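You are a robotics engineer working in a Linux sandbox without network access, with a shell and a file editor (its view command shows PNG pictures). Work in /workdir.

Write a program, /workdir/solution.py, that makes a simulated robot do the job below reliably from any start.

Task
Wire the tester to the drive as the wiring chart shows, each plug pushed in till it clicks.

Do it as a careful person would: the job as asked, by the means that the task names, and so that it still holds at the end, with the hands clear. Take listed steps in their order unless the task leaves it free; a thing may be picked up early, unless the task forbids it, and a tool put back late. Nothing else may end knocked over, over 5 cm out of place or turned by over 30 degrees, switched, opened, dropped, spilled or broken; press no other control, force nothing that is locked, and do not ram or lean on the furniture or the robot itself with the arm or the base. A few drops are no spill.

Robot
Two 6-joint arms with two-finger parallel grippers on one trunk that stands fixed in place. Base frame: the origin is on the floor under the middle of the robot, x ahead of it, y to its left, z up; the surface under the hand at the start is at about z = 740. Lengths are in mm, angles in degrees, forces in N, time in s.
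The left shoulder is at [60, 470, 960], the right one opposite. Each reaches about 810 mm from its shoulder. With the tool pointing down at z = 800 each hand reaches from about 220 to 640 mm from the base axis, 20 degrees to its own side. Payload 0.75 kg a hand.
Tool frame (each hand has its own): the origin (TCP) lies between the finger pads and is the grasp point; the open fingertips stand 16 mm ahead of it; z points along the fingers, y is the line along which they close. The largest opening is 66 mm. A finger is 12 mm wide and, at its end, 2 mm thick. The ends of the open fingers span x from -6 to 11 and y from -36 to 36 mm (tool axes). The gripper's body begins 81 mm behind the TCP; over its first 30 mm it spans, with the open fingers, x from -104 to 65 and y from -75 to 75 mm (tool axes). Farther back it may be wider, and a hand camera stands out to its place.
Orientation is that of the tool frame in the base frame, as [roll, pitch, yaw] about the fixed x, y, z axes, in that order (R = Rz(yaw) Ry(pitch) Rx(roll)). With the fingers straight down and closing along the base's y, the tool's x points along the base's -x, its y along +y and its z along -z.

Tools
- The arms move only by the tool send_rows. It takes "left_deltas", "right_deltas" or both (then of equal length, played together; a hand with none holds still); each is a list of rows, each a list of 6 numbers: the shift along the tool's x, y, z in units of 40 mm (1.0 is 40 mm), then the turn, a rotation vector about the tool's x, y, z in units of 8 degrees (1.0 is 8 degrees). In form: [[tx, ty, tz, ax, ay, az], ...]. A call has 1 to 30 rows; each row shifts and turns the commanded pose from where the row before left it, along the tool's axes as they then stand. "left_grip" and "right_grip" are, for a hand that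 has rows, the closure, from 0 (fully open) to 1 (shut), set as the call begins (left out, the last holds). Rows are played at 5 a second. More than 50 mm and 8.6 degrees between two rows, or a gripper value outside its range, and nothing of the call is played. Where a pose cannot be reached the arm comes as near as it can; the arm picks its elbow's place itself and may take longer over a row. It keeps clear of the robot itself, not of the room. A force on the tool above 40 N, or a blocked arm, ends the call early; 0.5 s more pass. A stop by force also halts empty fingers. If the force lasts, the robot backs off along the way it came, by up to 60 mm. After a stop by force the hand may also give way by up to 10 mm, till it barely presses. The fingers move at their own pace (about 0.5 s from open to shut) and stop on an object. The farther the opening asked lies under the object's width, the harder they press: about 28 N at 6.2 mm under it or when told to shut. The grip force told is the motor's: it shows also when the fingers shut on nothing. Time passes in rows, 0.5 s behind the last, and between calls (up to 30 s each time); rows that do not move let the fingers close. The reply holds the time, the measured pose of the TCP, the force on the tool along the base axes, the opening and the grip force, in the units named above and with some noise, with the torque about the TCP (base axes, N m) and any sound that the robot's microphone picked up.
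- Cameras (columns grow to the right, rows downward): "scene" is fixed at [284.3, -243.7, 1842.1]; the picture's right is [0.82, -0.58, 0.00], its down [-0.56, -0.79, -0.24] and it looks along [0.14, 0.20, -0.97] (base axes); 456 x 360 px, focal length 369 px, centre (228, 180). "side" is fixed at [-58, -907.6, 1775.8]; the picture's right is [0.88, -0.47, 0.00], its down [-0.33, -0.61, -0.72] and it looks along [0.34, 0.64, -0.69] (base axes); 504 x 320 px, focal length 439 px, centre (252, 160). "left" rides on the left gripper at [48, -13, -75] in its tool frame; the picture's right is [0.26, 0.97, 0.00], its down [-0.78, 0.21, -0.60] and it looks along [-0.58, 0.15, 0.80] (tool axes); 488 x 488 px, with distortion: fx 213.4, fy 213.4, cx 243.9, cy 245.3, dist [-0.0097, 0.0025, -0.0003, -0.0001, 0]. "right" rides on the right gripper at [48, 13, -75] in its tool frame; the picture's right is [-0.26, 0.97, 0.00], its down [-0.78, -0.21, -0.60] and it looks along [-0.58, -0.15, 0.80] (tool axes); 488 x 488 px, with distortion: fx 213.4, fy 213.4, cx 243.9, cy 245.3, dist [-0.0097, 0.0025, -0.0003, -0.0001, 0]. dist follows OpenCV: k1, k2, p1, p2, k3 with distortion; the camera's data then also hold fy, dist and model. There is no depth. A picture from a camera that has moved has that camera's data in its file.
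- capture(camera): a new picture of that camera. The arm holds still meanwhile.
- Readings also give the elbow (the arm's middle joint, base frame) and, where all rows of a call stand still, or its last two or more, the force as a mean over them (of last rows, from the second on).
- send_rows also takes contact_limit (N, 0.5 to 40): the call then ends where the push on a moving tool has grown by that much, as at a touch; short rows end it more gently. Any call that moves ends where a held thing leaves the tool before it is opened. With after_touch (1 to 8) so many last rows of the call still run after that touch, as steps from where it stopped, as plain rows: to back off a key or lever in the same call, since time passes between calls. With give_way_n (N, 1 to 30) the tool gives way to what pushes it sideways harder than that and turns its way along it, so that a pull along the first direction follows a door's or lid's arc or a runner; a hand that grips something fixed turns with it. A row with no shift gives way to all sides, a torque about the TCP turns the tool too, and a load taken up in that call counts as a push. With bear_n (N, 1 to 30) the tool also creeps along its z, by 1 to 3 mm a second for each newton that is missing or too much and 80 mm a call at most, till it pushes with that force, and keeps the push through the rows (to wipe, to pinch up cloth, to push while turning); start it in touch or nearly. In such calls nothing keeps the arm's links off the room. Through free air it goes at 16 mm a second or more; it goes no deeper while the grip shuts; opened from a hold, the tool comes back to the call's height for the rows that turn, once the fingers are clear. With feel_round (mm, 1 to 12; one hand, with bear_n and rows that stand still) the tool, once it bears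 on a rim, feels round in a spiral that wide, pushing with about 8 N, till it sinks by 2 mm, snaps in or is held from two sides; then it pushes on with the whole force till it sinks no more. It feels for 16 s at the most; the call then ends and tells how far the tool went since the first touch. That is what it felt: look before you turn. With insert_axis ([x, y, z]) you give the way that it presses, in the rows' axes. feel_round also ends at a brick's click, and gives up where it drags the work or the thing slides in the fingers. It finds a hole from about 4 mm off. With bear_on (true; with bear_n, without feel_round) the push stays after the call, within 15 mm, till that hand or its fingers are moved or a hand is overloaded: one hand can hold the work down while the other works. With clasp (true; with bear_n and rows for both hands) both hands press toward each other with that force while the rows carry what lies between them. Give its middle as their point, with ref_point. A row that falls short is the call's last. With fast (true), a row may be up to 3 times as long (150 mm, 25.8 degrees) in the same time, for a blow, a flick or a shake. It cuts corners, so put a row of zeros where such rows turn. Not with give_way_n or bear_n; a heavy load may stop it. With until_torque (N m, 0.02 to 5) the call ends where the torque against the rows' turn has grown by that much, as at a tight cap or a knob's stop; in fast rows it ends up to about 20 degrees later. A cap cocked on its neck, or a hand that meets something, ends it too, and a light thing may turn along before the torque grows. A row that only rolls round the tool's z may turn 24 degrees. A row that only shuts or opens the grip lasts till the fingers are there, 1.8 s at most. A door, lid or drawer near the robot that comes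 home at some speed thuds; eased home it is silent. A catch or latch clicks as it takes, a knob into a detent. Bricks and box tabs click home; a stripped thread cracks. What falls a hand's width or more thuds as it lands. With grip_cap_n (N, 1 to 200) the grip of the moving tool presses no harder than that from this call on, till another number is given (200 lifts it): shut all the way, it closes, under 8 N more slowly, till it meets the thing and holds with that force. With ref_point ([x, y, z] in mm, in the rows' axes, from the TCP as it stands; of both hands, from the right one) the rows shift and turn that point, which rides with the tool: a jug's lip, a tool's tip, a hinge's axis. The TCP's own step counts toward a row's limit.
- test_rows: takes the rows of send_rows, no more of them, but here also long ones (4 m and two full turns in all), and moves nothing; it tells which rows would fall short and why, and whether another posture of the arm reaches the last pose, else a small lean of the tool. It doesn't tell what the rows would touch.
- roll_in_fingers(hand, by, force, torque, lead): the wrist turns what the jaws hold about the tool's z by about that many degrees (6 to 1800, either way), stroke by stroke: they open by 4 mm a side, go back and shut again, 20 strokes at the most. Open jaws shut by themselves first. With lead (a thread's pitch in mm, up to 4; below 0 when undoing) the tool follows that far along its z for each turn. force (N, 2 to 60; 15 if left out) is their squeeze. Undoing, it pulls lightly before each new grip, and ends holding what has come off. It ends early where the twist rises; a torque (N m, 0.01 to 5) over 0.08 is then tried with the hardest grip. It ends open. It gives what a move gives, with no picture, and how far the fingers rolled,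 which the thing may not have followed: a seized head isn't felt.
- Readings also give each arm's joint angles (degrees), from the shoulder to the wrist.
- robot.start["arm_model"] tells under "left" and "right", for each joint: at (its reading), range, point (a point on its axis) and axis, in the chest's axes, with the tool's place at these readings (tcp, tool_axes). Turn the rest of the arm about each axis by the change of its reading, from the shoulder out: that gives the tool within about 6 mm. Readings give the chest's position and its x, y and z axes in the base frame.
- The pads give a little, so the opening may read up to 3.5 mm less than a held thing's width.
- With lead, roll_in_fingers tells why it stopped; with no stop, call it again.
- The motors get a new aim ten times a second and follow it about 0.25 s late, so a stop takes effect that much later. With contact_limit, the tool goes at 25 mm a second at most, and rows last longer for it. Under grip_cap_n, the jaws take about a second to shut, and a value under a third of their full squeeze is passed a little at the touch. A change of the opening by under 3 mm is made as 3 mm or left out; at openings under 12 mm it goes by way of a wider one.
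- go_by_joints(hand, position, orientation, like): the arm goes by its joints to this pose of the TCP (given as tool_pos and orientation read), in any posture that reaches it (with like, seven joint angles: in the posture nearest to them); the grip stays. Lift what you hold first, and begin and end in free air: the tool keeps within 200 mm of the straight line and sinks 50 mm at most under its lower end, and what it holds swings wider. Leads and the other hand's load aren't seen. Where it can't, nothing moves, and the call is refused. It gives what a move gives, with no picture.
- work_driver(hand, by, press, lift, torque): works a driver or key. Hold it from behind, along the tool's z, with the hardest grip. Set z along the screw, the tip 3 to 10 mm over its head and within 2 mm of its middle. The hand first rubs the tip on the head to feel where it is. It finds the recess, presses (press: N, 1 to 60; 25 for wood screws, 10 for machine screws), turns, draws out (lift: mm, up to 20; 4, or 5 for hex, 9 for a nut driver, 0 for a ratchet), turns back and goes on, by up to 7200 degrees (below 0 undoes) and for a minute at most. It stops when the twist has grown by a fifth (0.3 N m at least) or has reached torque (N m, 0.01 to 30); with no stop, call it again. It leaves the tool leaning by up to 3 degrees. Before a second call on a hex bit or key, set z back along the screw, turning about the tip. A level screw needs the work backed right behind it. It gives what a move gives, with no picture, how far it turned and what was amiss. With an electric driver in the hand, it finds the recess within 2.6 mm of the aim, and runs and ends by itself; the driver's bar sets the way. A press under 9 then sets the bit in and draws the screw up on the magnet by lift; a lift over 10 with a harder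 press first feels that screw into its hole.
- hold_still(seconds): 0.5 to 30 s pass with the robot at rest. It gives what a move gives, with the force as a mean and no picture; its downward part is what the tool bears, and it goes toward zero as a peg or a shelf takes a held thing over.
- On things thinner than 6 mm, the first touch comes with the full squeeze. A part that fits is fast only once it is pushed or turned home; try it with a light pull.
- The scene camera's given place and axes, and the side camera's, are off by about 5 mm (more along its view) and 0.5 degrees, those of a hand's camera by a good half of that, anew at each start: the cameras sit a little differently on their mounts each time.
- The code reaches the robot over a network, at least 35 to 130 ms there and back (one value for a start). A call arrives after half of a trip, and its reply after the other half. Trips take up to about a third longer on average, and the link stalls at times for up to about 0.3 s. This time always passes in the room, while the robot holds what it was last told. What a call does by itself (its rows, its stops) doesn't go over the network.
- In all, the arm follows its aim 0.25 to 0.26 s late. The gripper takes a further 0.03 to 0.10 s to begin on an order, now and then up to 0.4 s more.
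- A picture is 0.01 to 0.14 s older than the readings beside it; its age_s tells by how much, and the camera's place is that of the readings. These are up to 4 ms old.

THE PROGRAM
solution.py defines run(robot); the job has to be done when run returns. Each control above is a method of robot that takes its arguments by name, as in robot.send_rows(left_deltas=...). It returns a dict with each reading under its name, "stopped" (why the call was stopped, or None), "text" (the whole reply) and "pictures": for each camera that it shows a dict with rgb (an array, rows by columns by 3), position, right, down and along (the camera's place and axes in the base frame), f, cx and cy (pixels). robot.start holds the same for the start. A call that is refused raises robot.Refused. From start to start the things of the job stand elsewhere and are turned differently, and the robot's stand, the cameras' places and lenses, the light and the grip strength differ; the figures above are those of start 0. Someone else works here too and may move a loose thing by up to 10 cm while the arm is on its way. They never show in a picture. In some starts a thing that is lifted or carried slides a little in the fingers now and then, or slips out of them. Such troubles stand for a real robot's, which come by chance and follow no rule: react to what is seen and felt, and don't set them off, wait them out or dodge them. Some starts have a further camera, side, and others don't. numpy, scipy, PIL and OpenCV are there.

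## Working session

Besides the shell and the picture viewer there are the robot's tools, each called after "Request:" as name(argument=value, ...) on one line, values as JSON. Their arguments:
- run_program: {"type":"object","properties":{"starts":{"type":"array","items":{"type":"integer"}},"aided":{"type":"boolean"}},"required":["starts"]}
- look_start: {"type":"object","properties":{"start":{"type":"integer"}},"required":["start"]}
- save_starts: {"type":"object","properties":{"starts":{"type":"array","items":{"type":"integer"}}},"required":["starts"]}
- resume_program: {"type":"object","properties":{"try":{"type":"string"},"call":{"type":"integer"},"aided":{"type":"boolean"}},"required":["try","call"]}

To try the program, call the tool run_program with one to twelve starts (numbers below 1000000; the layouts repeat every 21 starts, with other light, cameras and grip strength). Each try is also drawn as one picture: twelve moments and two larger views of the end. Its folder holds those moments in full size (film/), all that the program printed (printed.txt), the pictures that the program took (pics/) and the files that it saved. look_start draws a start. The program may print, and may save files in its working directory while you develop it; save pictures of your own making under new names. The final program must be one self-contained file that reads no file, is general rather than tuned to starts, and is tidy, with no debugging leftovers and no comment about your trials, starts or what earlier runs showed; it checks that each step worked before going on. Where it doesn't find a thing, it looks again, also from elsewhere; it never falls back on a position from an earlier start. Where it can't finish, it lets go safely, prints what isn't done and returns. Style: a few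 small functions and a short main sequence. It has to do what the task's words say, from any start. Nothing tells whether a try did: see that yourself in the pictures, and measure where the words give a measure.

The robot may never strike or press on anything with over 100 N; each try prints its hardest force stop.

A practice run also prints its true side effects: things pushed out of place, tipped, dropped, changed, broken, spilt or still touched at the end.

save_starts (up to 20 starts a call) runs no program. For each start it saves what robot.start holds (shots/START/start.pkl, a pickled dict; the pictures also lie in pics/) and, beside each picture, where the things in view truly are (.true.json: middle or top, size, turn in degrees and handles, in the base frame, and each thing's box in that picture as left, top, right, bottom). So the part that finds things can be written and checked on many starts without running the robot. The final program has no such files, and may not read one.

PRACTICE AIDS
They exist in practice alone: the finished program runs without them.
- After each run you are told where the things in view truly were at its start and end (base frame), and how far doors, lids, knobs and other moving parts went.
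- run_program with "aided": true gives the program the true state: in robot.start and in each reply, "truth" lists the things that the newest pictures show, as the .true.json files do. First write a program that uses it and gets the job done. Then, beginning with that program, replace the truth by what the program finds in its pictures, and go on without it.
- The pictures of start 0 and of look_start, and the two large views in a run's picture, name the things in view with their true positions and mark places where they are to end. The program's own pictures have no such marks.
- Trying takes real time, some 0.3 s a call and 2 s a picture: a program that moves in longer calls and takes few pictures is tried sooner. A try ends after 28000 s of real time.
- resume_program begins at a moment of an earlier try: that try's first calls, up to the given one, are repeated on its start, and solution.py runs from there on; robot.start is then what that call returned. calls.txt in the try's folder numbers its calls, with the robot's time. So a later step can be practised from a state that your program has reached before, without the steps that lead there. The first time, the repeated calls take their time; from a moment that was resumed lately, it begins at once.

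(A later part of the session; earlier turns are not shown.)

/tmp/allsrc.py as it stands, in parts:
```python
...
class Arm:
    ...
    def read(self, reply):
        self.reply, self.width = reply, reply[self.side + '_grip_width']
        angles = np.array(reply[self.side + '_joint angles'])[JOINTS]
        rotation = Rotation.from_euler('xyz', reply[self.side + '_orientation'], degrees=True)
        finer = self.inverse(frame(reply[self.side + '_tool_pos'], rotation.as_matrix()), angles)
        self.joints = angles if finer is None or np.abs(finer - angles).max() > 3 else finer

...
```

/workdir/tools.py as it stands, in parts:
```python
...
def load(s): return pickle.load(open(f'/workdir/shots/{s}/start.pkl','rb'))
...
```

```bash
cd /workdir && cat src/e_survey.py src/f_plugs.py
```

```text
# ---------------------------------------------------------------- survey

# Places of the left hand (x, y, z, yaw, tilt); the right hand's are their mirror images about MIRROR_Y.
TOP_VIEWS = [(360, 460, 980, 0, -20), (360, 300, 980, 0, 10), (360, 140, 980, 0, -20)]
SURVEY_VIEWS = TOP_VIEWS + [
    (420, 95, 1040, 0, 45), (400, 125, 900, 0, 20), (430, 75, 860, 10, 30), (440, 255, 870, -25, 20),
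    (340, 335, 920, -35, 25), (340, 185, 840, 0, 15), (380, 95, 900, 40, 15), (400, 215, 900, 75, 5),
    (350, 265, 860, 90, 25)]
MIRROR_Y = -65
ELSEWHERE = [(0, 0, 0), (-40, 50, 10), (-15, -45, 30), (-60, 10, 0)]  # shifts of the views when looking again
SOCKET_HEIGHT = 44.0
# Room taken by the tester or the drive, round its middle socket: the panel, and what rises behind it.
HOUSING = np.array([((0, -116, -60), (200, 116, 52)), ((30, -116, -60), (200, 116, 88))])


class Bench:
    """The sockets (the tester's first), the lead that each takes, and which have their plug."""

    def __init__(self, rows, colours, leads):
        self.sockets = [frame(socket, np.transpose([inward_of(row), np.cross(UP, inward_of(row)), UP]))
                        for row in rows for socket in row]
        self.table = np.mean(rows, (0, 1))[2] - SOCKET_HEIGHT
        self.colours, self.leads, self.filled = colours, leads, np.zeros(len(leads), bool)
        self.loose = []                          # the plugs that were last seen on the table
        self.failures = []                       # where plugs lay when a job with them failed
        self.misses = np.zeros(len(leads), int)  # how many jobs failed, for each socket
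        self.dice = np.random.default_rng(0)

    def colour(self, socket):
        return self.colours[self.leads[socket]]

    def open_sockets(self, lead):
        return np.flatnonzero((self.leads == lead) & ~self.filled)

    def failures_at(self, plug):
        return sum(np.linalg.norm((plug - other)[:3, 3]) < 20 for other in self.failures)

    def gaps(self, points):
        """How near the points come to the housings, and to a plug in each of the sockets."""
        local = np.array([(points - socket[:3, 3]) @ socket[:3, :3] for socket in self.sockets])
        housings = min(np.linalg.norm(local[2::5] - np.clip(local[2::5], *box), axis=2).min() for box in HOUSING)
        return housings, np.linalg.norm(local - np.clip(local, (-42, 0, 0), 0), axis=2).min(1) - 7.5


def park(arm):
    return arm.move(hand_pose((300, 420 * arm.sign, 1000)), grip=66)


def tour(arm, poses):
    """Pictures from those of the poses that the arm reaches."""
    pictures = [arm.look() for pose in poses if arm.move(pose, rest=3, grip=66)]
    park(arm)
    return pictures


def mirrored(arm, views, shift):
    return [frame(shift) @ hand_pose((x, MIRROR_Y + arm.sign * y, z), arm.sign * yaw, tilt)
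            for x, y, z, yaw, tilt in views]


def close_views(arm, row, chart, shift):
    """A view of each socket of a row, then one of the chart."""
    views = []
    for socket in row:
        way = socket - arm.pivots[0]
        yaw = np.degrees(np.arctan2(way[1], way[0])) * 0.55
        views.append(hand_pose(socket + 35 * UP - turn(yaw * UP) @ [65, 0, 0], yaw, 15))
    above = hand_pose(row[2] + [-100, 0, 200], 0, 20)
    facing = hand_pose(chart + [-300, 130 * arm.sign, 160] + shift, -23 * arm.sign, 50)
    return views + [above, facing]


def survey(arms):
    """Calibrate both arms, find the sockets and read the chart. Returns the bench, or None."""
    pictures = []
    for arm in arms:
        park(arm)
    for shift in ELSEWHERE:
        pictures = pictures[-12:] + [p for arm in arms for p in tour(arm, mirrored(arm, SURVEY_VIEWS, shift))]
        landmarks = calibrate(arms, pictures)
        rows = socket_rows(sweep_for_sockets(pictures))
        if len(rows) < 2:
            continue
        chart = chart_plane(landmarks, np.mean(rows, (0, 1)))
        pictures += [p for arm, row in zip(arms, rows) for p in tour(arm, close_views(arm, row, chart[0], shift))]
        landmarks = calibrate(arms, pictures)
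        rows = [refine_row(pictures, row) for row in rows]
        if all(row is not None for row in rows):
            wiring = read_chart(pictures, chart_plane(landmarks, np.mean(rows, (0, 1))), rows)
            if wiring:
                return Bench(rows, *wiring)
    return None


# ---------------------------------------------------------------- plugs

# A plug's pose has its origin in the middle of the coloured barrel and its x axis toward the tip.
TIP = 33.5
LYING = 7.4  # height of the axis of a plug that lies on the table
LEAD_RADIUS = 2.5
# What has the lead's colour, as cylinders (from x, to x, radius): barrel, shoulder, boot and cable.
PARTS = np.array([(-10.4, 10.4, 7.2), (-12.7, -10.4, 5.9), (-18.5, -12.7, 4.1), (-22.3, -18.5, 3.4), (-45, -22.3, 2.3)])


def is_black(colour):
    return np.ptp(colour) < 0.15


def colour_share(rgb, seen, colour):
    """From 0 to 1: how much of each pixel has a lead's colour. The lighter pixels are taken for the table."""
    light = rgb[seen][np.argsort(rgb[seen].min(1))]
    shade = rgb / np.median(light[len(light) // 2:], axis=0)
    tint, own = shade - shade.mean(-1, keepdims=True), colour - colour.mean()
    strength = np.linalg.norm(tint, axis=-1) + 1e-6
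    if is_black(colour):
        dark = (1 - shade.max(-1)) * np.clip(3 - strength / 0.05, 0, 1)
        return np.clip((dark / np.clip(np.percentile(dark[seen], 97), 0.5, 0.7) - 0.5) / 0.35, 0, 1)
    strength *= np.clip((21 - np.degrees(np.arccos(np.clip(tint @ unit(own) / strength, -1, 1)))) / 8, 0, 1)
    return np.clip(strength / max(np.percentile(strength[seen], 97), np.linalg.norm(own) * 0.8) * 1.25 - 0.1, 0, 1)


def passes_by(plug, eye, rays, parts=PARTS):
    """How far each ray from the eye passes outside these parts of a plug."""
    eye, rays = place(np.linalg.inv(plug), eye), rays @ plug[:3, :3]
    slant = np.hypot(rays[:, 1], rays[:, 2]) + 1e-6
    aside = abs(eye[1] * rays[:, 2] - eye[2] * rays[:, 1]) / slant
    along = eye[0] - rays[:, 0] * (rays[:, 1:] @ eye[1:]) / slant ** 2
    first, last, radius = parts.T[..., None]
    chord = np.sqrt(np.maximum(radius ** 2 - aside ** 2, 0)) * abs(rays[:, 0])
    return np.maximum(aside - radius, (abs(along - (first + last) / 2) - (last - first) / 2) * slant - chord).min(0)


class Patch:
    """The pixels of a picture round a point where a plug of some colour may be."""

    def __init__(self, picture, centre, colour):
        camera = picture.camera()
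        self.eye = camera[:3, 3]
        self.pixel = (centre - self.eye) @ camera[:3, 2] / picture.matrix[0, 0]
        column, row = picture.project(centre).astype(int)
        window = tuple(slice(*np.clip([k - 70 // self.pixel, k + 70 // self.pixel], 0, None).astype(int)) for k in (row, column))
        pixels = np.moveaxis(np.indices(picture.grey.shape)[::-1], 0, -1)[window]
        rays = (picture.rays(pixels.reshape(-1, 2)) @ camera[:3, :3].T).reshape(*pixels.shape[:2], 3)
        reached = self.eye + rays * np.linalg.norm(centre - self.eye)
        seen = (picture.clear(1)[window] > 0) & (np.linalg.norm(reached - centre, axis=2) < 40) & (reached[..., 0] > TRUNK_X)
        self.rays = rays[seen]
        self.share = colour_share(picture.rgb[window].astype(float), seen, colour)[seen] if seen.any() else np.zeros(0)

    def near(self, plug, reach):
        """The pixels within reach of a plug at this pose, its lead not counted."""
        return passes_by(plug, self.eye, self.rays, PARTS[:-1]) < reach

    def expected(self, plug, pixels=slice(None), swell=0.0):
        """The share that the pixels would have with the plug at this pose."""
        return 0.5 - 0.5 * np.tanh(passes_by(plug, self.eye, self.rays[pixels]) / self.pixel - swell)

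    def match(self, plug):
        """Up to 1: how well the pixels on and round a plug at this pose agree with it."""
        near = self.near(plug, 5)
        expected = self.expected(plug, near)
        return 1 - (((expected - self.share[near]) ** 2).sum() + 1) / ((expected ** 2).sum() + 1)

    def shows(self, plug):
        """Whether a plug's outline at this pose is mostly filled with the colour."""
        inside = self.near(plug, 0)
        return self.share[inside].sum() > 0.7 * max(inside.sum(), 30)


def fit_plug(patches, guess, spread):
    """The pose that fits the patches; spread is how far it may shift along and turn about the axes of guess."""
    def pose(change):
        return guess @ frame(change[:3] * spread[:3], turn(change[3:6] * spread[3:]))

    def misses(change, pixels):
        return np.concatenate([p.expected(pose(change), near, 0.5 * change[6]) - p.share[near]
                               for p, near in zip(patches, pixels)] + [change])

    change = np.zeros(7)
    for reach in (12, 2.5):
        pixels = [p.near(pose(change), reach) for p in patches]
        change = least_squares(misses, change, args=(pixels,), x_scale=1.0, ftol=1e-4, max_nfev=20).x
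    return pose(change)


def lying_plug(patch, centre):
    """The plug that lies near a point, whichever way it points."""
    turns = [frame(centre, turn(yaw * UP)) @ frame([2, 0, 0]) for yaw in range(0, 360, 15)]
    turns.sort(key=lambda plug: ((patch.expected(plug) - patch.share) ** 2).sum())
    other = next(plug for plug in turns if plug[:3, 0] @ turns[0][:3, 0] < 0)
    return max((fit_plug([patch], plug, [4, 4, 0, 0, 0, 12]) for plug in (turns[0], other)), key=patch.match)


def spot_plugs(picture, colour, bench):
    """The plugs of one colour that a picture shows lying on the table, each after its match."""
    eye = picture.camera()[:3, 3]
    points = sheet([400, eye[1], bench.table + LYING], np.array([0, 1, 0]), np.array([1, 0, 0]), 640, 540, 2)
    flat, seen = picture.sample(picture.rgb, points)
    share = colour_share(flat, seen, colour) * seen * (points[..., 0] > TRUNK_X)
    blob = ndimage.gaussian_filter(share, 2.2) - ndimage.gaussian_filter(share, 8)
    peaks = (blob == ndimage.maximum_filter(blob, 11)) & (blob > 0.35) & ndimage.binary_erosion(seen, iterations=8)
    for centre in points[peaks]:
        to_housings, to_plugs = bench.gaps(centre + np.arange(0, 120, 4)[:, None] * unit(eye - centre))
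        if to_housings > 0 and (to_plugs[bench.filled] > 0).all():
            patch = Patch(picture, centre, colour)
            plug = lying_plug(patch, centre)
            if plug[0, 3] > TRUNK_X + 8:
                yield patch.match(plug), plug


def loose_plugs(pictures, lead, bench):
    """The best matches for the plugs of a lead that aren't in their sockets, from left to right."""
    colour = bench.colours[lead]
    spots = [spot for p in pictures for spot in spot_plugs(p, colour, bench) if spot[0] > (0.55 if is_black(colour) else 0.7)]
    plugs = []
    for _, plug in sorted(spots, key=lambda spot: 0.04 * bench.failures_at(spot[1]) - spot[0]):
        if all(np.linalg.norm((plug - other)[:3, 3]) > 18 for other in plugs):
            plugs.append(plug)
    return sorted(plugs[:len(bench.open_sockets(lead))], key=lambda plug: -plug[1, 3])


def follow_lead(picture, plug, colour):
    """Poses along the lead behind a plug that lies on the table, with x toward the plug."""
    share = colour_share(picture.rgb.astype(float), picture.clear() > 0, colour)
    ridge = ndimage.gaussian_filter(share, 1.5) - ndimage.gaussian_filter(share, 6)
    spots = [plug @ frame((-22, 0, LEAD_RADIUS - LYING))]
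    for _ in range(16):
        bends = [spots[-1] @ frame(rotation=turn(angle * UP)) for angle in range(-32, 33, 4)]
        values, seen = picture.sample(ridge, np.array([place(bend, np.outer([6, 10, 14, 18], [-1, 0, 0])) for bend in bends]))
        values = (values * seen).mean(1)
        if values.max() < 0.08:
            break
        spots.append(bends[values.argmax()] @ frame((-10, 0, 0)))
    return spots[3:]
```

```bash
cd /workdir && cat src/g_plan.py src/h_work.py
```

```text
# ---------------------------------------------------------------- planning

# Leans of the hand: its tilt toward the tip of the plug and its roll round the plug.
TILTS = (0, 6, 13, 20, 28, 36)
FIRM_LEANS = list(itertools.product(TILTS, (0, -12, 12, -24, 24)))
TAKING_LEANS = FIRM_LEANS + [(0, -35), (0, 35)]  # these two grip too shallowly to push the plug home
SEATING_LEANS = FIRM_LEANS + list(itertools.product(TILTS, (-36, 36, -45, 45)))
LEAD_LEANS = [(0, 0), (0, -12), (0, 12)]
OPENING = 24.0
SEATED = 12.0  # how deep the tip goes into a socket
# The gripper's body in the tool frame (from, to): rail, motor and camera.
BODY = [((-22, -77, -102), (22, 77, -73)), ((-118, -40, -130), (-60, 40, -95)), ((22, -35, -100), (65, 35, -73))]

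Way = collections.namedtuple('Way', 'cost arm tilt roll to_plugs')
# A job without a seating only moves the plug to a better place; without a taking, it is drawn there by its lead.
Job = collections.namedtuple('Job', 'cost plug socket taking seating')


@functools.cache
def hand_points():
    """Points on the outside of the gripper, in the tool frame."""
    z = np.arange(16, -75, -6)
    front, back, _, outer = (np.interp(z, FINGER[:, 0], column) for column in FINGER.T[1:])
    fingers = [np.c_[x, side * (OPENING / 2 + outer), z] for x in np.linspace(front, back, 4) for side in (-1, 1)]
    body = [list(itertools.product(*np.linspace(low, high, 9).T[:2], (low[2], high[2]))) for low, high in BODY]
    return np.vstack(fingers + body)


def grip_pose(thing, tilt, roll, radius=LYING):
    """The tool's pose round a plug or a lead, with the fingertips as deep as the table would let them."""
    lean, side = np.radians([tilt, abs(roll)])
    depth = ((radius - (radius + 2.5) * np.sin(side)) / np.cos(side) - 9 * np.sin(lean)) / np.cos(lean)
    return thing @ hand_pose((0, 0, 0), 0, tilt, roll) @ frame((0, 0, min(depth, 6.0) - 16))


def plug_at(socket, gap):
    """A plug's pose with its tip so far before a socket."""
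    return socket @ frame((-TIP - gap, 0, 0))


def nearness_cost(gap):
    return np.where(gap > 1.5, (5 / np.maximum(gap, 1.5)) ** 2, np.inf)


def posture_cost(arm, pose):
    """Grows as the arm, at this pose, nears a joint's limit, a singular posture or the robot's trunk."""
    yaw = np.degrees(np.arctan2(-pose[0, 1], pose[1, 1]))
    joints = arm.joints_for(pose, arm.zero + [0, 0, 0, 0, -30, arm.sign * yaw])
    if joints is None or joints[4] < 0:
        return np.inf
    as_read, jacobian = arm.forward(joints)
    margin = min((joints - arm.limits[:, 0]).min(), (arm.limits[:, 1] - joints).min())
    ease = np.linalg.svd(jacobian / np.c_[[np.radians(300)] * 3 + [1] * 3], compute_uv=False)[-1]
    if margin < 1 or ease < 0.07:
        return np.inf
    return 2 / margin + (0.14 / ease) ** 2 + nearness_cost(place(as_read, hand_points())[:, 0].min() - TRUNK_X - 2)


def ways(arm, bench, thing, leans, retreat, radius=LYING):
    """The ways in which an arm can hold a thing at this pose and move by retreat clear of the housings."""
    for tilt, roll in leans:
        pose = grip_pose(thing, tilt, roll, radius)
        to_housings, to_plugs = bench.gaps(np.vstack([place(pose, hand_points()) + shift for shift in retreat]))
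        cost = nearness_cost(to_housings) + ((tilt - 13) / 25) ** 2
        if cost < np.inf:
            cost += posture_cost(arm, pose)
        if cost < np.inf:
            yield Way(cost, arm, tilt, roll, to_plugs)


def taking_ways(arms, bench, thing, socket, leans=TAKING_LEANS, radius=LYING):
    """The ways to take a thing off the table. After failures with this socket, chance has a say in their costs."""
    found = [way for arm in arms for way in ways(arm, bench, thing, leans, np.outer(range(0, 70, 12), UP), radius)]
    chance = bench.dice.uniform(0, min(2 * bench.misses[socket], 6), len(found))
    return [way._replace(cost=way.cost + (way.roll / 15) ** 2 + luck) for way, luck in zip(found, chance)]


@functools.cache
def seating_ways(arm, bench, socket):
    pose = bench.sockets[socket]
    found = ways(arm, bench, plug_at(pose, -SEATED), SEATING_LEANS, [0, -20 * pose[:3, 0]])
    return [way._replace(cost=way.cost + (way.roll / 28) ** 2) for way in found]


def cost_of(way, filled):
    return way.cost + nearness_cost(way.to_plugs[filled]).sum()


def best_job(plug, socket, takings, bench, filled):
    """The cheapest way to get a plug on toward a socket while those sockets are filled."""
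    jobs = [Job(0 if bench.failures_at(plug) % 3 == 2 else 20, plug, socket, None, None)]
    for taking in takings:
        cost = cost_of(taking, filled)
        jobs.append(Job(cost + 8, plug, socket, taking, None))
        jobs += [Job(cost + cost_of(seating, filled), plug, socket, taking, seating)
                 for seating in seating_ways(taking.arm, bench, socket)
                 if seating.tilt == taking.tilt and (taking.tilt, taking.roll) in FIRM_LEANS]
    return min(jobs, key=lambda job: job.cost)


def next_job(arms, bench, pictures):
    """Of the plugs in view, the job that is easy and stands least in the way of the others, or None."""
    tasks = []
    for lead in range(len(bench.colours)):
        sockets = bench.open_sockets(lead)
        plugs = loose_plugs(pictures, lead, bench) if len(sockets) else []
        if len(plugs) == len(sockets):
            tasks += [(plug, socket, taking_ways(arms, bench, plug, socket)) for plug, socket in zip(plugs, sockets)]
    bench.loose = [plug for plug, _, _ in tasks]

    def burden(job):
        filled = bench.filled | (np.arange(len(bench.filled)) == job.socket)
        others = sum(best_job(*task, bench, filled).cost for task in tasks if task[1] != job.socket)
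        from_sockets = min(np.linalg.norm((job.plug - socket)[:3, 3]) for socket in bench.sockets)
        return others + 1.1 * job.cost + from_sockets / 200 + 2 * bench.misses[job.socket]

    return min((best_job(*task, bench, bench.filled) for task in tasks), key=burden, default=None)


# ---------------------------------------------------------------- handling

CARRY = 85.0      # how high the hand is over the table when it carries a plug
MIDDLE_X = 340.0  # halfway between the robot and the sockets
AIMS = [(0, 0), (0, 0), (0, -2.5), (0, 2.5), (2.5, 0), (-2.5, 0), (0, -5), (0, 5)]  # left and up of the socket's middle
MOST_LAG = 6.3    # a joint that lags further counts as blocked


def holds_plug(arm):
    return 12.0 < arm.width < 15.2


def in_fingers(plug):
    """A plug's pose in the tool frame once the fingers have centred it."""
    return frame(plug[:3, 3] * [1, 0, 1], turn([0, np.degrees(np.arctan2(-plug[2, 0], plug[0, 0])), 0]))


def lower_and_shut(arm, pose):
    return all(arm.move(raised(pose, height), rest=2) for height in (10, 3, 0)) and arm.grip(0)


def take(job, bench):
    """Look at the plug from the side and from close above, and grip it. Returns its pose in the tool frame, or None."""
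    arm, plug, colour, patches = job.taking.arm, job.plug, bench.colour(job.socket), []

    def above(height):
        return raised(grip_pose(plug, job.taking.tilt, job.taking.roll), height)

    def sighted(spread, *goals):
        nonlocal plug
        if not arm.move(*goals, rest=3, grip=OPENING):
            return False
        patches.append(Patch(arm.look(), plug[:3, 3], colour))
        plug = fit_plug(patches, plug, spread)
        trace('hover', plug, patches[-1].match(plug), job, bench)  #DBG
        return patches[-1].shows(plug)

    side = frame(65 * plug[:3, 1] * np.sign(plug[:2, 1] @ [MIDDLE_X - plug[0, 3], 20 * arm.sign]))
    off_table = 0 if is_black(colour) else 1  # a black plug's outline runs into its shadow
    if not (sighted([5, 5, 0, 0, 0, 8], side @ above(150), side @ above(70))
            and sighted([3, 3, off_table, 0, 2 * off_table, 5], above(66), above(24))
            and lower_and_shut(arm, above(0))):
        return None
    trace('grip', np.linalg.inv(arm.pose()) @ plug, arm, above(0))  #DBG
    return in_fingers(np.linalg.inv(arm.pose()) @ plug) if holds_plug(arm) else None


def carry(arm, bench, goal):
    """Lift the plug, bring it clear of the robot and the panels, and then over the tool pose goal."""
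    start, height = arm.pose(), bench.table + CARRY
    x, y, _ = 0.85 * start[:3, 3] + 0.15 * goal[:3, 3]
    clear = frame((np.clip(x, TRUNK_X + 110, bench.sockets[2][0, 3] - 90), y, height), start[:3, :3])
    lifted, over = (raised(pose, height - pose[2, 3]) for pose in (start, goal))
    return arm.move(lifted, clear, over, step=22) and holds_plug(arm)


def push_home(arm, hold, aim):
    """Push harder and harder while the tip follows the socket's line, till it clicks; then take the load off."""
    command, axis, clicked = arm.joints + arm.trail * FRICTION, aim[:3, 0], False
    for force in range(4, 29, 2):
        tip = place(arm.pose() @ hold, (TIP, 0, 0))
        depth, *aside = (tip - aim[:3, 3]) @ aim[:3, :3]
        joints = arm.joints_for(plug_at(frame(tip, aim[:3, :3]), -0.5) @ np.linalg.inv(hold), arm.joints)
        if clicked or joints is None or np.hypot(*aside) > 4 or (force > 8 and depth < 2.5) or depth > SEATED + 5:
            break
        strain, sideways = arm.strain(tip, force * axis), arm.strain(tip, np.cross(UP, axis))
        strain -= sideways * (strain[0] - np.clip(strain[0], -MOST_LAG, MOST_LAG)) / sideways[0]
        before, command = command, joints + arm.trail * FRICTION + strain
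        done = arm.send([before, command], 3)
        clicked = any(sound in arm.reply['text'] for sound in ('snap', 'click'))
        trace('push', force, arm, hold, aim)  #DBG
        if not done:
            return clicked
    arm.send(np.linspace(command, arm.joints, 4), 2)
    arm.trail = np.zeros(6)
    return clicked


def seat(job, bench, hold):
    """Line the plug up with its socket by sight and push it home; after a miss, try beside that place."""
    arm, socket = job.taking.arm, bench.sockets[job.socket]

    def before(aim, gap):
        return plug_at(aim, gap) @ np.linalg.inv(hold)

    roll = frame(rotation=turn([job.seating.roll, 0, 0]))
    if not carry(arm, bench, before(socket @ roll, 50)):
        return False
    for aside in AIMS:
        if not (arm.move(before(socket @ roll, 30), rest=3) and holds_plug(arm)):
            return False
        picture = arm.look()
        patch = Patch(picture, place(arm.pose(), hold[:3, 3]), bench.colour(job.socket))
        seen = np.linalg.inv(arm.pose()) @ fit_plug([patch], arm.pose() @ hold, [1.5, 0.5, 0.5, 0, 1, 0.3])
        mouth = sight_socket(picture, socket[:3, 3], socket[:3, 0], 0.4)
        trace('sight', hold, seen, patch.match(arm.pose() @ seen), mouth, socket, job)  #DBG
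        hold = seen
        aim = frame(socket[:3, 3] if mouth is None else mouth, socket[:3, :3]) @ frame((0, *aside)) @ roll
        for gap in (16, 9, 4, 1, -2):
            arm.move(before(aim, gap), rest=2)
            trace('touch', gap, arm, hold, aim)  #DBG
        if push_home(arm, hold, aim):
            return True
        arm.move(frame(-16 * socket[:3, 0]) @ arm.pose(), step=5)
    return False


def put_down(job, bench, hold):
    """Lay the plug on a free spot before its socket."""
    arm, socket = job.taking.arm, bench.sockets[job.socket]
    outward = turn((45 if job.socket < 5 else -45) * UP)
    spots = [socket @ frame((-back, aside, LYING + 1.5 - SOCKET_HEIGHT), outward)
             for back in (130, 170, 210) for aside in (-60, 0, 60)]

    def cost(spot):
        crowding = sum(50 / (np.linalg.norm((spot - plug)[:3, 3]) + 5) for plug in bench.loose + bench.failures)
        return posture_cost(arm, spot @ np.linalg.inv(hold)) + crowding

    goal = min(spots, key=cost) @ np.linalg.inv(hold)
    return carry(arm, bench, goal) and arm.move(goal, step=15, rest=2)


def let_go(arm):
    """Open the fingers a little, draw the hand up and back, and park it."""
    arm.grip(OPENING)
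    clear = arm.pose() @ frame((0, 0, -25))
    arm.move(clear, raised(clear, 60), step=15) or arm.move(raised(arm.pose(), 85), step=15)
    arm.move(frame((np.clip(MIDDLE_X - arm.pose()[0, 3], -30, 60), 0, 70)) @ arm.pose(), rest=0)
    park(arm)


def draw_by_lead(job, arms, bench):
    """Take hold of the lead behind a plug that can't be gripped where it lies, and draw it into the open."""
    arm = arms[0] if job.plug[1, 3] > MIRROR_Y else arms[1]
    x, y, _ = place(job.plug, (-70, 0, 0))
    spots = [spot for picture in tour(arm, [hand_pose(((x + MIDDLE_X) / 2 + 20, y, bench.table + 160), 0, -15)])
             for spot in follow_lead(picture, job.plug, bench.colour(job.socket))]
    options = [(cost_of(way, bench.filled) + k / 4, way, spot) for k, spot in enumerate(spots)
               for way in taking_ways(arms, bench, spot, job.socket, LEAD_LEANS, LEAD_RADIUS)]
    cost, way, spot = min(options, key=lambda option: option[0], default=(np.inf, None, None))
    trace('lead', spots, cost, way, spot)  #DBG
    if cost == np.inf:
        return False
    arm, pose = way.arm, grip_pose(spot, way.tilt, way.roll, LEAD_RADIUS)
    goal = frame(-30 * spot[:3, 0] + (90 * np.sign(MIDDLE_X - job.plug[0, 3]), 0, 8)) @ pose
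    drawn = (arm.move(raised(pose, 150), raised(pose, 24), grip=OPENING) and lower_and_shut(arm, pose)
             and 1.5 < arm.width < 6 and arm.move(raised(pose, 15), goal, step=12))
    trace('drawn', arm, drawn)  #DBG
    let_go(arm)
    return drawn


def do_job(job, arms, bench):
    """Returns whether the job went as planned."""
    if job.taking is None:
        return draw_by_lead(job, arms, bench)
    hold = take(job, bench)
    seated = hold is not None and job.seating is not None and seat(job, bench, hold)
    moved = hold is not None and not seated and holds_plug(job.taking.arm) and put_down(job, bench, hold)
    let_go(job.taking.arm)
    bench.filled[job.socket] = seated
    return seated if job.seating else moved


# ---------------------------------------------------------------- main sequence

def run(robot):
    arms = [Arm(robot, 'left'), Arm(robot, 'right')]
    bench = survey(arms)
    if bench is None:
        print("Not done: the sockets or the wiring chart couldn't be made out, so no plug is in.")
        return
    for shift in ELSEWHERE * 8:
        if bench.filled.all():
            break
        pictures = [p for arm in arms for p in tour(arm, mirrored(arm, TOP_VIEWS, shift))]
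        job = next_job(arms, bench, pictures)
        trace('job', job, bench)  #DBG
        if job is not None and not do_job(job, arms, bench):
            bench.failures.append(job.plug)
            bench.misses[job.socket] += 1
    for socket in np.flatnonzero(~bench.filled):
        print(f"Not done: socket {socket % 5 + 1} from the left on the {('tester', 'drive')[socket // 5]} has no plug.")
```

```bash
cd /workdir && cat src/c_sockets.py; cat exp/dbg.py; cat off.py; cat /tmp/v.py; cat /tmp/a.py; cat build py
```

```text
# ---------------------------------------------------------------- sockets

TABLE_Z = 740.0
# Brightness of a socket from its middle outward: hole, lip, lead-in, ring, panel.
SOCKET_RADII = [0, 4.3, 4.9, 5.5, 6.2, 8.1, 8.8, 10.7, 11.4, 20]
SOCKET_SHADES = [0, 0, 0.7, 0.7, 0.3, 0.3, 1, 1, 0.3, 0.3]


def sheet(centre, right, down, width, height, step):
    """A grid of 3D points on a plane, as the pixels of a flat view of it."""
    across, along = (step * (np.arange(2 * n + 1) - n) for n in (round(width / step / 2), round(height / step / 2)))
    return centre + across[None, :, None] * right + along[:, None, None] * down


def socket_pattern(half, step):
    """A socket seen from the front, on a square of 2 * half + 1 pixels."""
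    radii = np.hypot(*np.ogrid[-4 * half:4 * half + 1, -4 * half:4 * half + 1]) * step / 4
    shades = np.interp(radii, SOCKET_RADII, SOCKET_SHADES).astype(np.float32)
    return ndimage.gaussian_filter(shades, 2 / step)[::4, ::4]


def socket_likeness(picture, points, pattern):
    """How much the picture looks like a socket at each point of a sheet; NaN where it is hidden."""
    flat, seen = picture.sample(picture.grey, points)
    likeness = np.pad(cv2.matchTemplate(flat, pattern, cv2.TM_CCOEFF_NORMED), len(pattern) // 2)
    return np.where(ndimage.minimum_filter(seen, len(pattern) - 2, mode='constant'), likeness, np.nan)


def sweep_for_sockets(pictures):
    """Rough places of the sockets: where upright planes, swept across the bench, show one in all pictures."""
    found, pattern = [], socket_pattern(9, 1.5)
    for x in np.arange(440, 660, 4.0):
        points = sheet([x, -50, TABLE_Z + 50], [0, -1, 0], -UP, 1100, 90, 1.5)
        each = np.array([socket_likeness(p, points, pattern) for p in pictures if p.camera()[0, 3] < x - 60])
        score = np.nansum(each, 0) / (np.isfinite(each).sum(0) + 2)
        peaks = (score == ndimage.maximum_filter(score, 9)) & (score > 0.2)
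        found += zip(score[peaks], points[peaks])
    places = []
    for _, point in sorted(found, key=lambda pair: -pair[0]):
        if all(np.hypot(*(point - other)[:2] * [0.3, 1]) > 25 for other in places):
            places.append(point)
    return places


def socket_rows(places):
    """The two best rows of evenly spaced sockets among the places, the left one first."""
    places, rows = np.array(places), []
    for first, last in itertools.combinations(places, 2):
        row = np.linspace(first, last, 5)
        gaps = np.linalg.norm((row[:, None] - places) * [0.4, 1, 1], axis=2).min(1)
        if 120 < abs(first[1] - last[1]) < 220 and abs(first[2] - last[2]) < 6 and (gaps < 5).sum() >= 4:
            rows.append((np.minimum(gaps, 10).sum(), row[np.argsort(-row[:, 1])]))
    best = []
    for _, row in sorted(rows, key=lambda pair: pair[0]):
        if all(abs(row[2, 1] - other[2, 1]) > 180 for other in best):
            best.append(row)
    return sorted(best[:2], key=lambda row: -row[2, 1])


def inward_of(row):
    return unit(np.cross(row[0] - row[-1], UP))


def sight_socket(picture, centre, inward, visible=0.9):
    """Where on its panel, near centre, one picture shows at least that share of a socket, or None."""
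    step, right = 0.25, np.cross(inward, UP)
    for reach in (7.0, 1.5):
        flat, seen = picture.sample(picture.grey, sheet(centre, right, -UP, 26, 26, step))
        if seen.mean() < visible:
            return None
        pattern = socket_pattern(len(flat) // 2 + round(reach / step), step)
        likeness = np.nan_to_num(cv2.matchTemplate(pattern, flat, cv2.TM_CCOEFF_NORMED, mask=np.uint8(seen)))
        peak = ndimage.center_of_mass(np.maximum(likeness - likeness.max() + 0.02, 0))
        down, across = (len(likeness) // 2 - np.array(peak)) * step
        centre = centre + across * right - down * UP
    return centre if likeness.max() > 0.6 else None


def locate_socket(pictures, centre, inward):
    """The point where the lines of sight to a socket meet, or None if too few pictures show it."""
    for _ in range(2):
        eyes = [(p.camera()[:3, 3], p) for p in pictures]
        sights = [(eye, sight_socket(p, centre, inward)) for eye, p in eyes if unit(centre - eye) @ inward > 0.45]
        sights = [(eye, spot) for eye, spot in sights if spot is not None]
        if len(sights) < 3:
            return None
        across = np.array([(np.eye(3) - np.outer(unit(spot - eye), unit(spot - eye)))
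                           / np.linalg.norm(spot - eye) ** 2 for eye, spot in sights])
        centre = np.linalg.solve(across.sum(0), np.einsum('nij,nj->i', across, [spot for _, spot in sights]))
    return centre


def refine_row(pictures, row):
    """The evenly spaced row through those of its sockets that can be located, or None."""
    found = [(k, locate_socket(pictures, socket, inward_of(row))) for k, socket in enumerate(row)]
    found = [(k, socket) for k, socket in found if socket is not None]
    if len(found) < 3:
        return None
    pitch, first = np.polyfit(*zip(*found), 1)
    return first + np.arange(len(row))[:, None] * pitch


import pickle, time, traceback
np.set_printoptions(precision=1, suppress=True, linewidth=200)
DBG=dict(log=[],notes=[],lines=[],t0=time.time())
NAMES=['orange','green','black','yellow','purple']
def say(*a):
    l=' '.join(str(x) for x in a); DBG['lines'].append(l); open('trace.txt','a').write(l+'\n')
class Rec:
    def __init__(s, robot): s.r=robot; s.start=robot.start; s.Refused=robot.Refused
    def __getattr__(s,name):
        f=getattr(s.r,name)
        def g(**k):
            r=f(**k); DBG['log'].append((name,k,r))
            ex=[l for l in r['text'].split('\n') if l.startswith(('heard','stopped'))]
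            if ex and ex!=['heard: snap']: say('   !! call',len(DBG['log']),' | '.join(ex)[:170])
            return r
        return g
def ang(P): return np.degrees([np.arctan2(P[1,0],P[0,0]),-np.arcsin(P[2,0])])
def hl(H): return np.array([H[0,3],H[2,3],np.degrees(np.arctan2(H[2,0],-H[0,0]))])
def tru(lead,near):
    for n,k,r in DBG['log'][::-1]:
        if n=='capture':
            T=[t for t in r.get('truth') or [] if t['name']==NAMES[lead]+' plug']
            if not T: return ''
            t=min(T,key=lambda t:np.linalg.norm(np.array(t['centre'])-near)); return f"true-est {np.array(t['centre'])-near} tilt {t['tilt']}"
def trace(tag,*a):
    n=len(DBG['log'])
    if tag=='job':
        j,b=a; DBG['bench']=b
        if j is None: say('no job',b.filled*1); return
        w=lambda w: w and (w.arm.side,w.tilt,w.roll)
        say(f'JOB call {n} {NAMES[b.leads[j.socket]]} s{j.socket} cost {j.cost:.1f}',w(j.taking),w(j.seating),'at',j.plug[:3,3],ang(j.plug),'loose',len(b.loose))
        DBG['notes'].append((n,tag,j._replace(taking=w(j.taking),seating=w(j.seating)),b.filled.copy()))
    elif tag=='lead':
        sp,c,w,s=a; say('  lead',len(sp),c,w and (w.arm.side,w.roll),None if s is None else s[:3,3]); DBG['notes'].append((n,tag,sp,s))
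    elif tag=='drawn': say('  drawn',a[1],a[0].width)
    elif tag=='hover':
        P,m,j,b=a; say('  hover',P[:3,3]-j.plug[:3,3],'h%.1f'%(P[2,3]-b.table),ang(P),'%.2f'%m,tru(b.leads[j.socket],place(P,(3.5,0,0)))); DBG['notes'].append((n,tag,P,m))
    elif tag=='grip':
        H,arm,T=a; say('  grip w',arm.width,arm.reply[arm.side+'_finger_force'],'hold',hl(H),'y%.1f'%H[1,3],'err',(arm.pose()-T)[:3,3]); DBG['notes'].append((n,tag,H,arm.joints))
    elif tag=='sight':
        H,S,m,mouth,so,j=a; say('  sight hold',hl(S)-hl(H),'y%.1f'%S[1,3],'%.2f'%m,'mouth',None if mouth is None else mouth-so[:3,3],tru(DBG['bench'].leads[j.socket],place(j.taking.arm.pose()@S,(3.5,0,0)))); DBG['notes'].append((n,tag,H,S,m,mouth))
    elif tag in('touch','push'):
        f,arm,H,aim=a; t=(place(arm.pose()@H,(TIP,0,0))-aim[:3,3]); DBG['notes'].append((n,tag,f,arm.joints,H,aim))
        F=np.array(arm.reply.get(arm.side+'_mean force',arm.reply[arm.side+'_ft_force']))
        if tag=='touch':
            DBG['t']=([] if f==16 else DBG['t'])+[t]; DBG['p']=[]
            if f==-2: say('  touch',*DBG['t'][2:])
        else:
            DBG['p'].append('%d:%.1f'%(f,t[0])); DBG['last']=(t,F)
_push=push_home
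def push_home(*a):
    r=_push(*a); say('   push',r,*DBG['p'],*DBG.get('last',())); return r
_survey=survey
def survey(arms):
    DBG['arms']=arms; b=_survey(arms)
    if b is not None:
        say('survey calls',len(DBG['log']),'real %.0f'%(time.time()-DBG['t0']),b.leads,b.sockets[0][:3,3],b.sockets[9][:3,3])
        DBG['cal']=dict(err=[a.errors for a in arms],mount=[a.mount for a in arms],bench=__import__('copy').deepcopy(b.__dict__),calls=len(DBG['log']))
    return b
_run=run
def run(robot):
    try: _run(Rec(robot))
    except Exception: say(traceback.format_exc()); print(traceback.format_exc()[-600:])
    finally:
        pickle.dump(dict(start=robot.start,log=DBG['log'],notes=[(n[0],n[1],tuple(n[2]),n[3]) if n[1]=='job' else n for n in DBG['notes']],cal=DBG.get('cal')),open('log.pkl','wb'))
        L=DBG['lines']; print('filled',int(DBG['bench'].filled.sum()) if 'bench' in DBG else 0,'jobs',sum(l.startswith('JOB') for l in L),'pushes',sum(l.startswith('   push') for l in L),'ok',sum(l.startswith('   push True') for l in L),'events',sum('!!' in l for l in L),'real %.0f'%(time.time()-DBG['t0']))
import sys,pickle,glob,time,json,numpy as np
from tools import *
G={}
def loadsrc():
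    src=''.join(open(f).read() for f in sorted(glob.glob('/workdir/src/*.py')))
    open('/tmp/allsrc.py','w').write(src); exec(compile(src,'/tmp/allsrc.py','exec'),G); return G
globals().update({k:v for k,v in loadsrc().items() if not k.startswith('__')})
np.set_printoptions(precision=2,suppress=True,linewidth=180)
class R_: pass
def replay(run):
    D=pickle.load(open(f'/workdir/runs/{run}/log.pkl','rb')); r=R_(); r.start=D['start']
    arms=[Arm(r,s) for s in ('left','right')]; pics=[]
    for n,(name,k,rep) in enumerate(D['log']):
        if name=='capture':
            c=k['camera']
            if c in('left','right'):
                p=Picture(arms[c=='right'],rep['pictures'][c]); p.call=n; p.truth=rep.get('truth'); pics.append(p)
        elif 'left_tool_pos' in rep:
            for a in arms: a.read(rep)
    return arms,pics,D
def truth(s):
    T={}
    for f in glob.glob(f'/workdir/shots/{s}/pics/*.true.json'):
        for t in json.load(open(f))['things']:
            if 'plug' in t['name']: T[(t['name'].split()[0],t['centre'][1]>-50)]=np.array(t['centre'])
    return T
def surveyed(run):
    arms,pics,D=replay(run); C=D['notes'][0]
    for a,e,m in zip(arms,C["err"],C["mount"]): a.errors,a.mount=e,m
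    return arms,pics,D,C
SURV={1:'016_start1',**{s:f'017_start{s}' for s in (0,2,3,4,5,6,7,8,9,10)}}
def showpatch(picture,centre,colour,plug=None,size=200):
    P=Patch(picture,centre,colour); px=picture.project(P.eye+100*P.rays).round().astype(int)
    c=picture.project(centre).round().astype(int); h=int(50/P.pixel)+1
    def crop(im): 
        im=np.pad(im,((h,h),(h,h))+((0,0),)*(im.ndim-2))[c[1]:c[1]+2*h+1,c[0]:c[0]+2*h+1]
        return cv2.resize(im,(size,size),interpolation=cv2.INTER_NEAREST)
    S=np.zeros(picture.grey.shape+(3,))+[0,0,90]; S[px[:,1],px[:,0]]=P.share[:,None]*255
    if plug is not None: S[px[:,1],px[:,0],0]=P.expected(plug)[0]*255
    return np.vstack([crop(picture.rgb),crop(S)]).astype(np.uint8)
yw=lambda P: np.degrees(np.arctan2(P[1,0],P[0,0]))
names=['orange','green','black','yellow','purple']
def full(run):
    arms,pics,D=replay(run); C=D['cal']
    for a,e,m in zip(arms,C['err'],C['mount']): a.errors,a.mount=e,m
    b=Bench.__new__(Bench); b.__dict__.update(C['bench']); b.filled=np.zeros(10,bool); b.failures=[]
    return arms,pics,D,b
class Pic0:
    def __init__(s,d): s.d=d; s.rgb=d['rgb']; s.matrix=d['K']; s.grey=s.rgb[...,0]
    def camera(s): return s.d['cam']
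    def clear(s,m=1): return s.d['clear']
    project=Picture.project; rays=Picture.rays
pit=lambda P:-np.degrees(np.arcsin(P[2,0]))
def draw(p,P,raw=None):
    z=unit(P[:3,3]-p.eye); x=unit(P[:3,0]-z*(z@P[:3,0])); y=np.cross(z,x); dist=np.linalg.norm(P[:3,3]-p.eye)
    uv=np.c_[p.rays@x,p.rays@y]/(p.rays@z)[:,None]*dist
    im=np.zeros((170,330,3),np.uint8)+np.uint8([0,0,80]); e=p.expected(P)
    for (u,v),a,b in zip(uv,p.share,e):
        cv2.circle(im,(int(180+u*5),int(85+v*5)),3,(int(255*b),int(255*a),int(255*a)),-1)
    return im
def sample0(self,image,points):
    pixels=self.project(points).astype(np.float32)
    return cv2.remap(image.astype(np.float32),pixels,None,cv2.INTER_LINEAR),cv2.remap(cv2.erode(self.d['clear'],np.ones((3,3)),borderValue=0),pixels,None,cv2.INTER_NEAREST)>0
Pic0.sample=sample0
def mkbench(d):
    b=Bench.__new__(Bench); b.__dict__.update(d); b.failures=[]; return b
def tr(truth,lead,near):
    T=[t for t in truth or [] if t['name']==names[lead]+' plug']
    return min(T,key=lambda t:np.linalg.norm(np.array(t['centre'])-near)) if T else None
from off import *
old=G['colour_share']
def variant(win=5,w0=0.15,w1=0.3,b0=0.75,b1=0.5,sm=0.0):
    def f(rgb,seen,colour):
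        if not is_black(colour): return old(rgb,seen,colour)
        light=rgb[seen][np.argsort(rgb[seen].min(1))]
        shade=rgb/np.median(light[len(light)//2:],axis=0)
        tint=np.linalg.norm(shade-shade.mean(-1,keepdims=True),axis=-1)
        dark=-np.log(shade.max(-1)+0.08)
        if sm: dark=ndimage.gaussian_filter(dark,sm)
        lo,hi=ndimage.minimum_filter(dark,win),ndimage.maximum_filter(dark,win)
        edge=np.clip((dark-lo)/(hi-lo+1e-6)*1.4-0.2,0,1)
        base=np.clip((dark-b0)/b1+0.5,0,1)
        w=np.clip((hi-lo-w0)/w1,0,1)*np.clip((hi-0.4)/0.3,0,1)
        return (w*edge+(1-w)*base)*np.clip(3-tint/0.05,0,1)
    return f
exec(open('/tmp/v.py').read())
S=pickle.load(open('set21.pkl','rb'))
H=[h for h in S['hover'] if h['lead']==2]
ims=[]
V=[old,variant(),variant(7,0.3,0.3,sm=0.6)]
for h in H:
    o=f"{h['run'][4:]:8s} {tr(h['pics'][1]['truth'],2,h['plug'][:3,3])['tilt']}"
    for v in V:
        G['colour_share']=v
        ps=[Patch(Pic0(d),h['plug'][:3,3],h['colour']) for d in h['pics']]
        P=fit_plug(ps[:1],h['start'],[5,5,0,0,0,8]); P=fit_plug(ps,P,[3,3,1,0,2,5])
        o+=f" | h {P[2,3]-h['table']:5.1f} p {pit(P):5.1f} m {ps[0].match(P):.2f} {ps[1].match(P):.2f}"
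        if v is V[2]: ims+=[draw(p,P) for p in ps]
    print(o)
save('a',grid(ims[:24],4))
#!/bin/bash
cd /workdir
if [ "$1" = final ]; then cat src/*.py | grep -v '#DBG' > solution.py; else cat src/*.py exp/dbg.py > solution.py; fi
python3 -m py_compile solution.py && wc -l solution.py
#!/bin/bash
cd /workdir; PYTHONPATH=/workdir:$PYTHONPATH exec python3 "$@"
```

View /workdir/v/a.png

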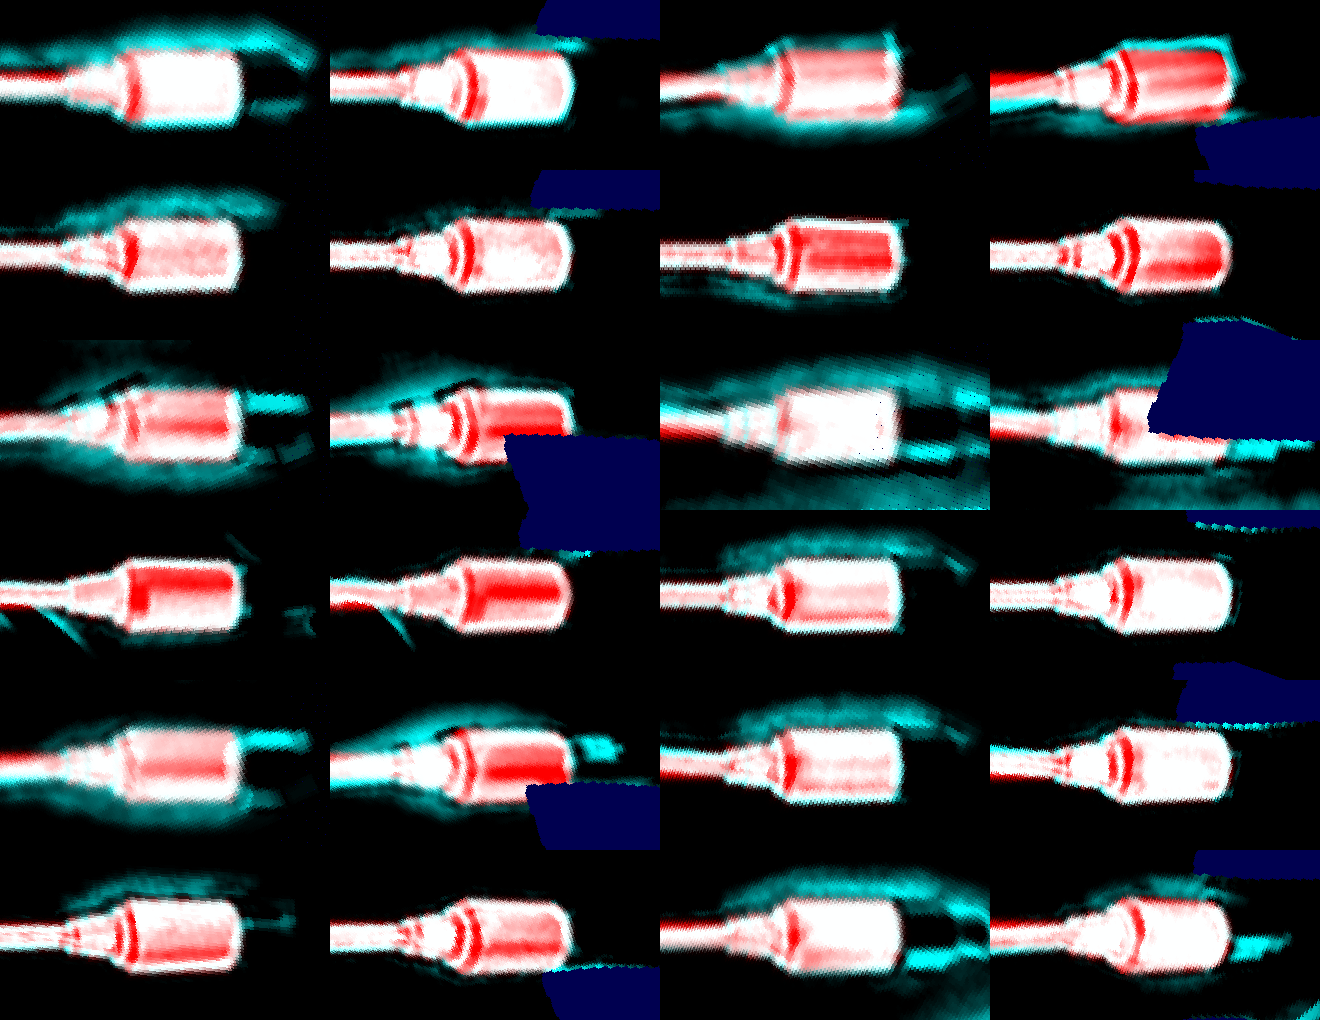

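```bash
cd /workdir && cat exp/mkset.py; cat tools.py; cat > /tmp/a.py <<'E'
exec(open('/tmp/v.py').read())
S=pickle.load(open('set21.pkl','rb'))
print({k:len(v) for k,v in S.items()})
o=S['over'][0]; print(o.keys(), o['pics'][0].keys(), len(o['pics']))
print([ (o['run'][4:], int(o['bench']['filled'].sum())) for o in S['over']])
print(o['pics'][0]['truth'][:2])
E
OMP_NUM_THREADS=1 ./py /tmp/a.py
```

```text
from off import *
# data set of pictures with truth: overviews, hovers and sights
out=dict(over=[],hover=[],sight=[])
def pd(p): return dict(rgb=p.rgb,cam=p.camera(),K=p.matrix,clear=p.clear(1),tool=p.arm.pose(p.joints),truth=p.truth,side=p.arm.side)
for run in sys.argv[1:]:
    arms,pics,D,b=full(run); bycall={p.call+1:p for p in pics}; B=dict(b.__dict__); nj=0
    for n in D['notes']:
        if n[1]=='job':
            job=Job(*n[2]); cur=[]; first=True; nj+=1
            if nj in(1,2,3,8): out['over'].append(dict(run=run,bench={**B,'filled':n[3]},pics=[pd(p) for p in pics if n[0]-14<=p.call<n[0]]))
        if n[1]=='hover':
            cur.append(pd(bycall[n[0]]))
            if len(cur)==2: out['hover'].append(dict(run=run,pics=cur,plug=n[2],start=job.plug,lead=b.leads[job.socket],colour=b.colour(job.socket),table=b.table,job=tuple(job)))
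        if n[1]=='sight':
            out['sight'].append(dict(run=run,pic=pd(bycall[n[0]]),hold=n[2],seen=n[3],first=first,lead=b.leads[job.socket],colour=b.colour(job.socket),job=tuple(job))); first=False
pickle.dump(out,open('set21.pkl','wb')); print({k:len(v) for k,v in out.items()})
import pickle, numpy as np, cv2, json
from PIL import Image
def load(s): return pickle.load(open(f'/workdir/shots/{s}/start.pkl','rb'))
def up(im,k): return cv2.resize(np.ascontiguousarray(im),None,fx=k,fy=k,interpolation=cv2.INTER_CUBIC)
def save(name,im): Image.fromarray(np.clip(im,0,255).astype(np.uint8)).save('/workdir/v/'+name+'.png')
def grid(ims,n):
    h=max(i.shape[0] for i in ims); w=max(i.shape[1] for i in ims)
    r=(len(ims)+n-1)//n
    o=np.zeros((r*h,n*w,3),np.uint8)
    for k,i in enumerate(ims):
        if i.ndim==2: i=np.dstack([i]*3)
        o[k//n*h:k//n*h+i.shape[0],k%n*w:k%n*w+i.shape[1]]=np.clip(i,0,255)
    return o
def lab(im,t):
    im=np.ascontiguousarray(im).copy(); cv2.putText(im,str(t),(4,16),cv2.FONT_HERSHEY_SIMPLEX,0.55,(255,0,0),2); return im
{'over': 24, 'hover': 64, 'sight': 92}
dict_keys(['run', 'bench', 'pics']) dict_keys(['rgb', 'cam', 'K', 'clear', 'tool', 'truth', 'side']) 6
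[('start0', 0), ('start0', 1), ('start0', 2), ('start0', 7), ('start1', 0), ('start1', 1), ('start1', 2), ('start1', 6), ('start6', 0), ('start6', 1), ('start6', 2), ('start6', 7), ('start9', 0), ('start9', 1), ('start9', 2), ('start9', 6), ('start16', 0), ('start16', 0), ('start16', 1), ('start16', 6), ('start19', 0), ('start19', 1), ('start19', 2), ('start19', 7)]
[{'name': 'black lead', 'centre': [236.0, 20.0, 743.0], 'corners': [[233.0, -261.0, 747.0], [238.0, 301.0, 748.0], [238.0, 301.0, 748.0], [233.0, -261.0, 747.0]], 'top_z': 748.0}, {'name': 'black plug', 'centre': [239.0, 327.0, 747.0], 'size': [15.0, 15.0, 57.0], 'yaw': -180.0, 'tilt': 90, 'foot_top_z': [740.0, 755.0]}]
```

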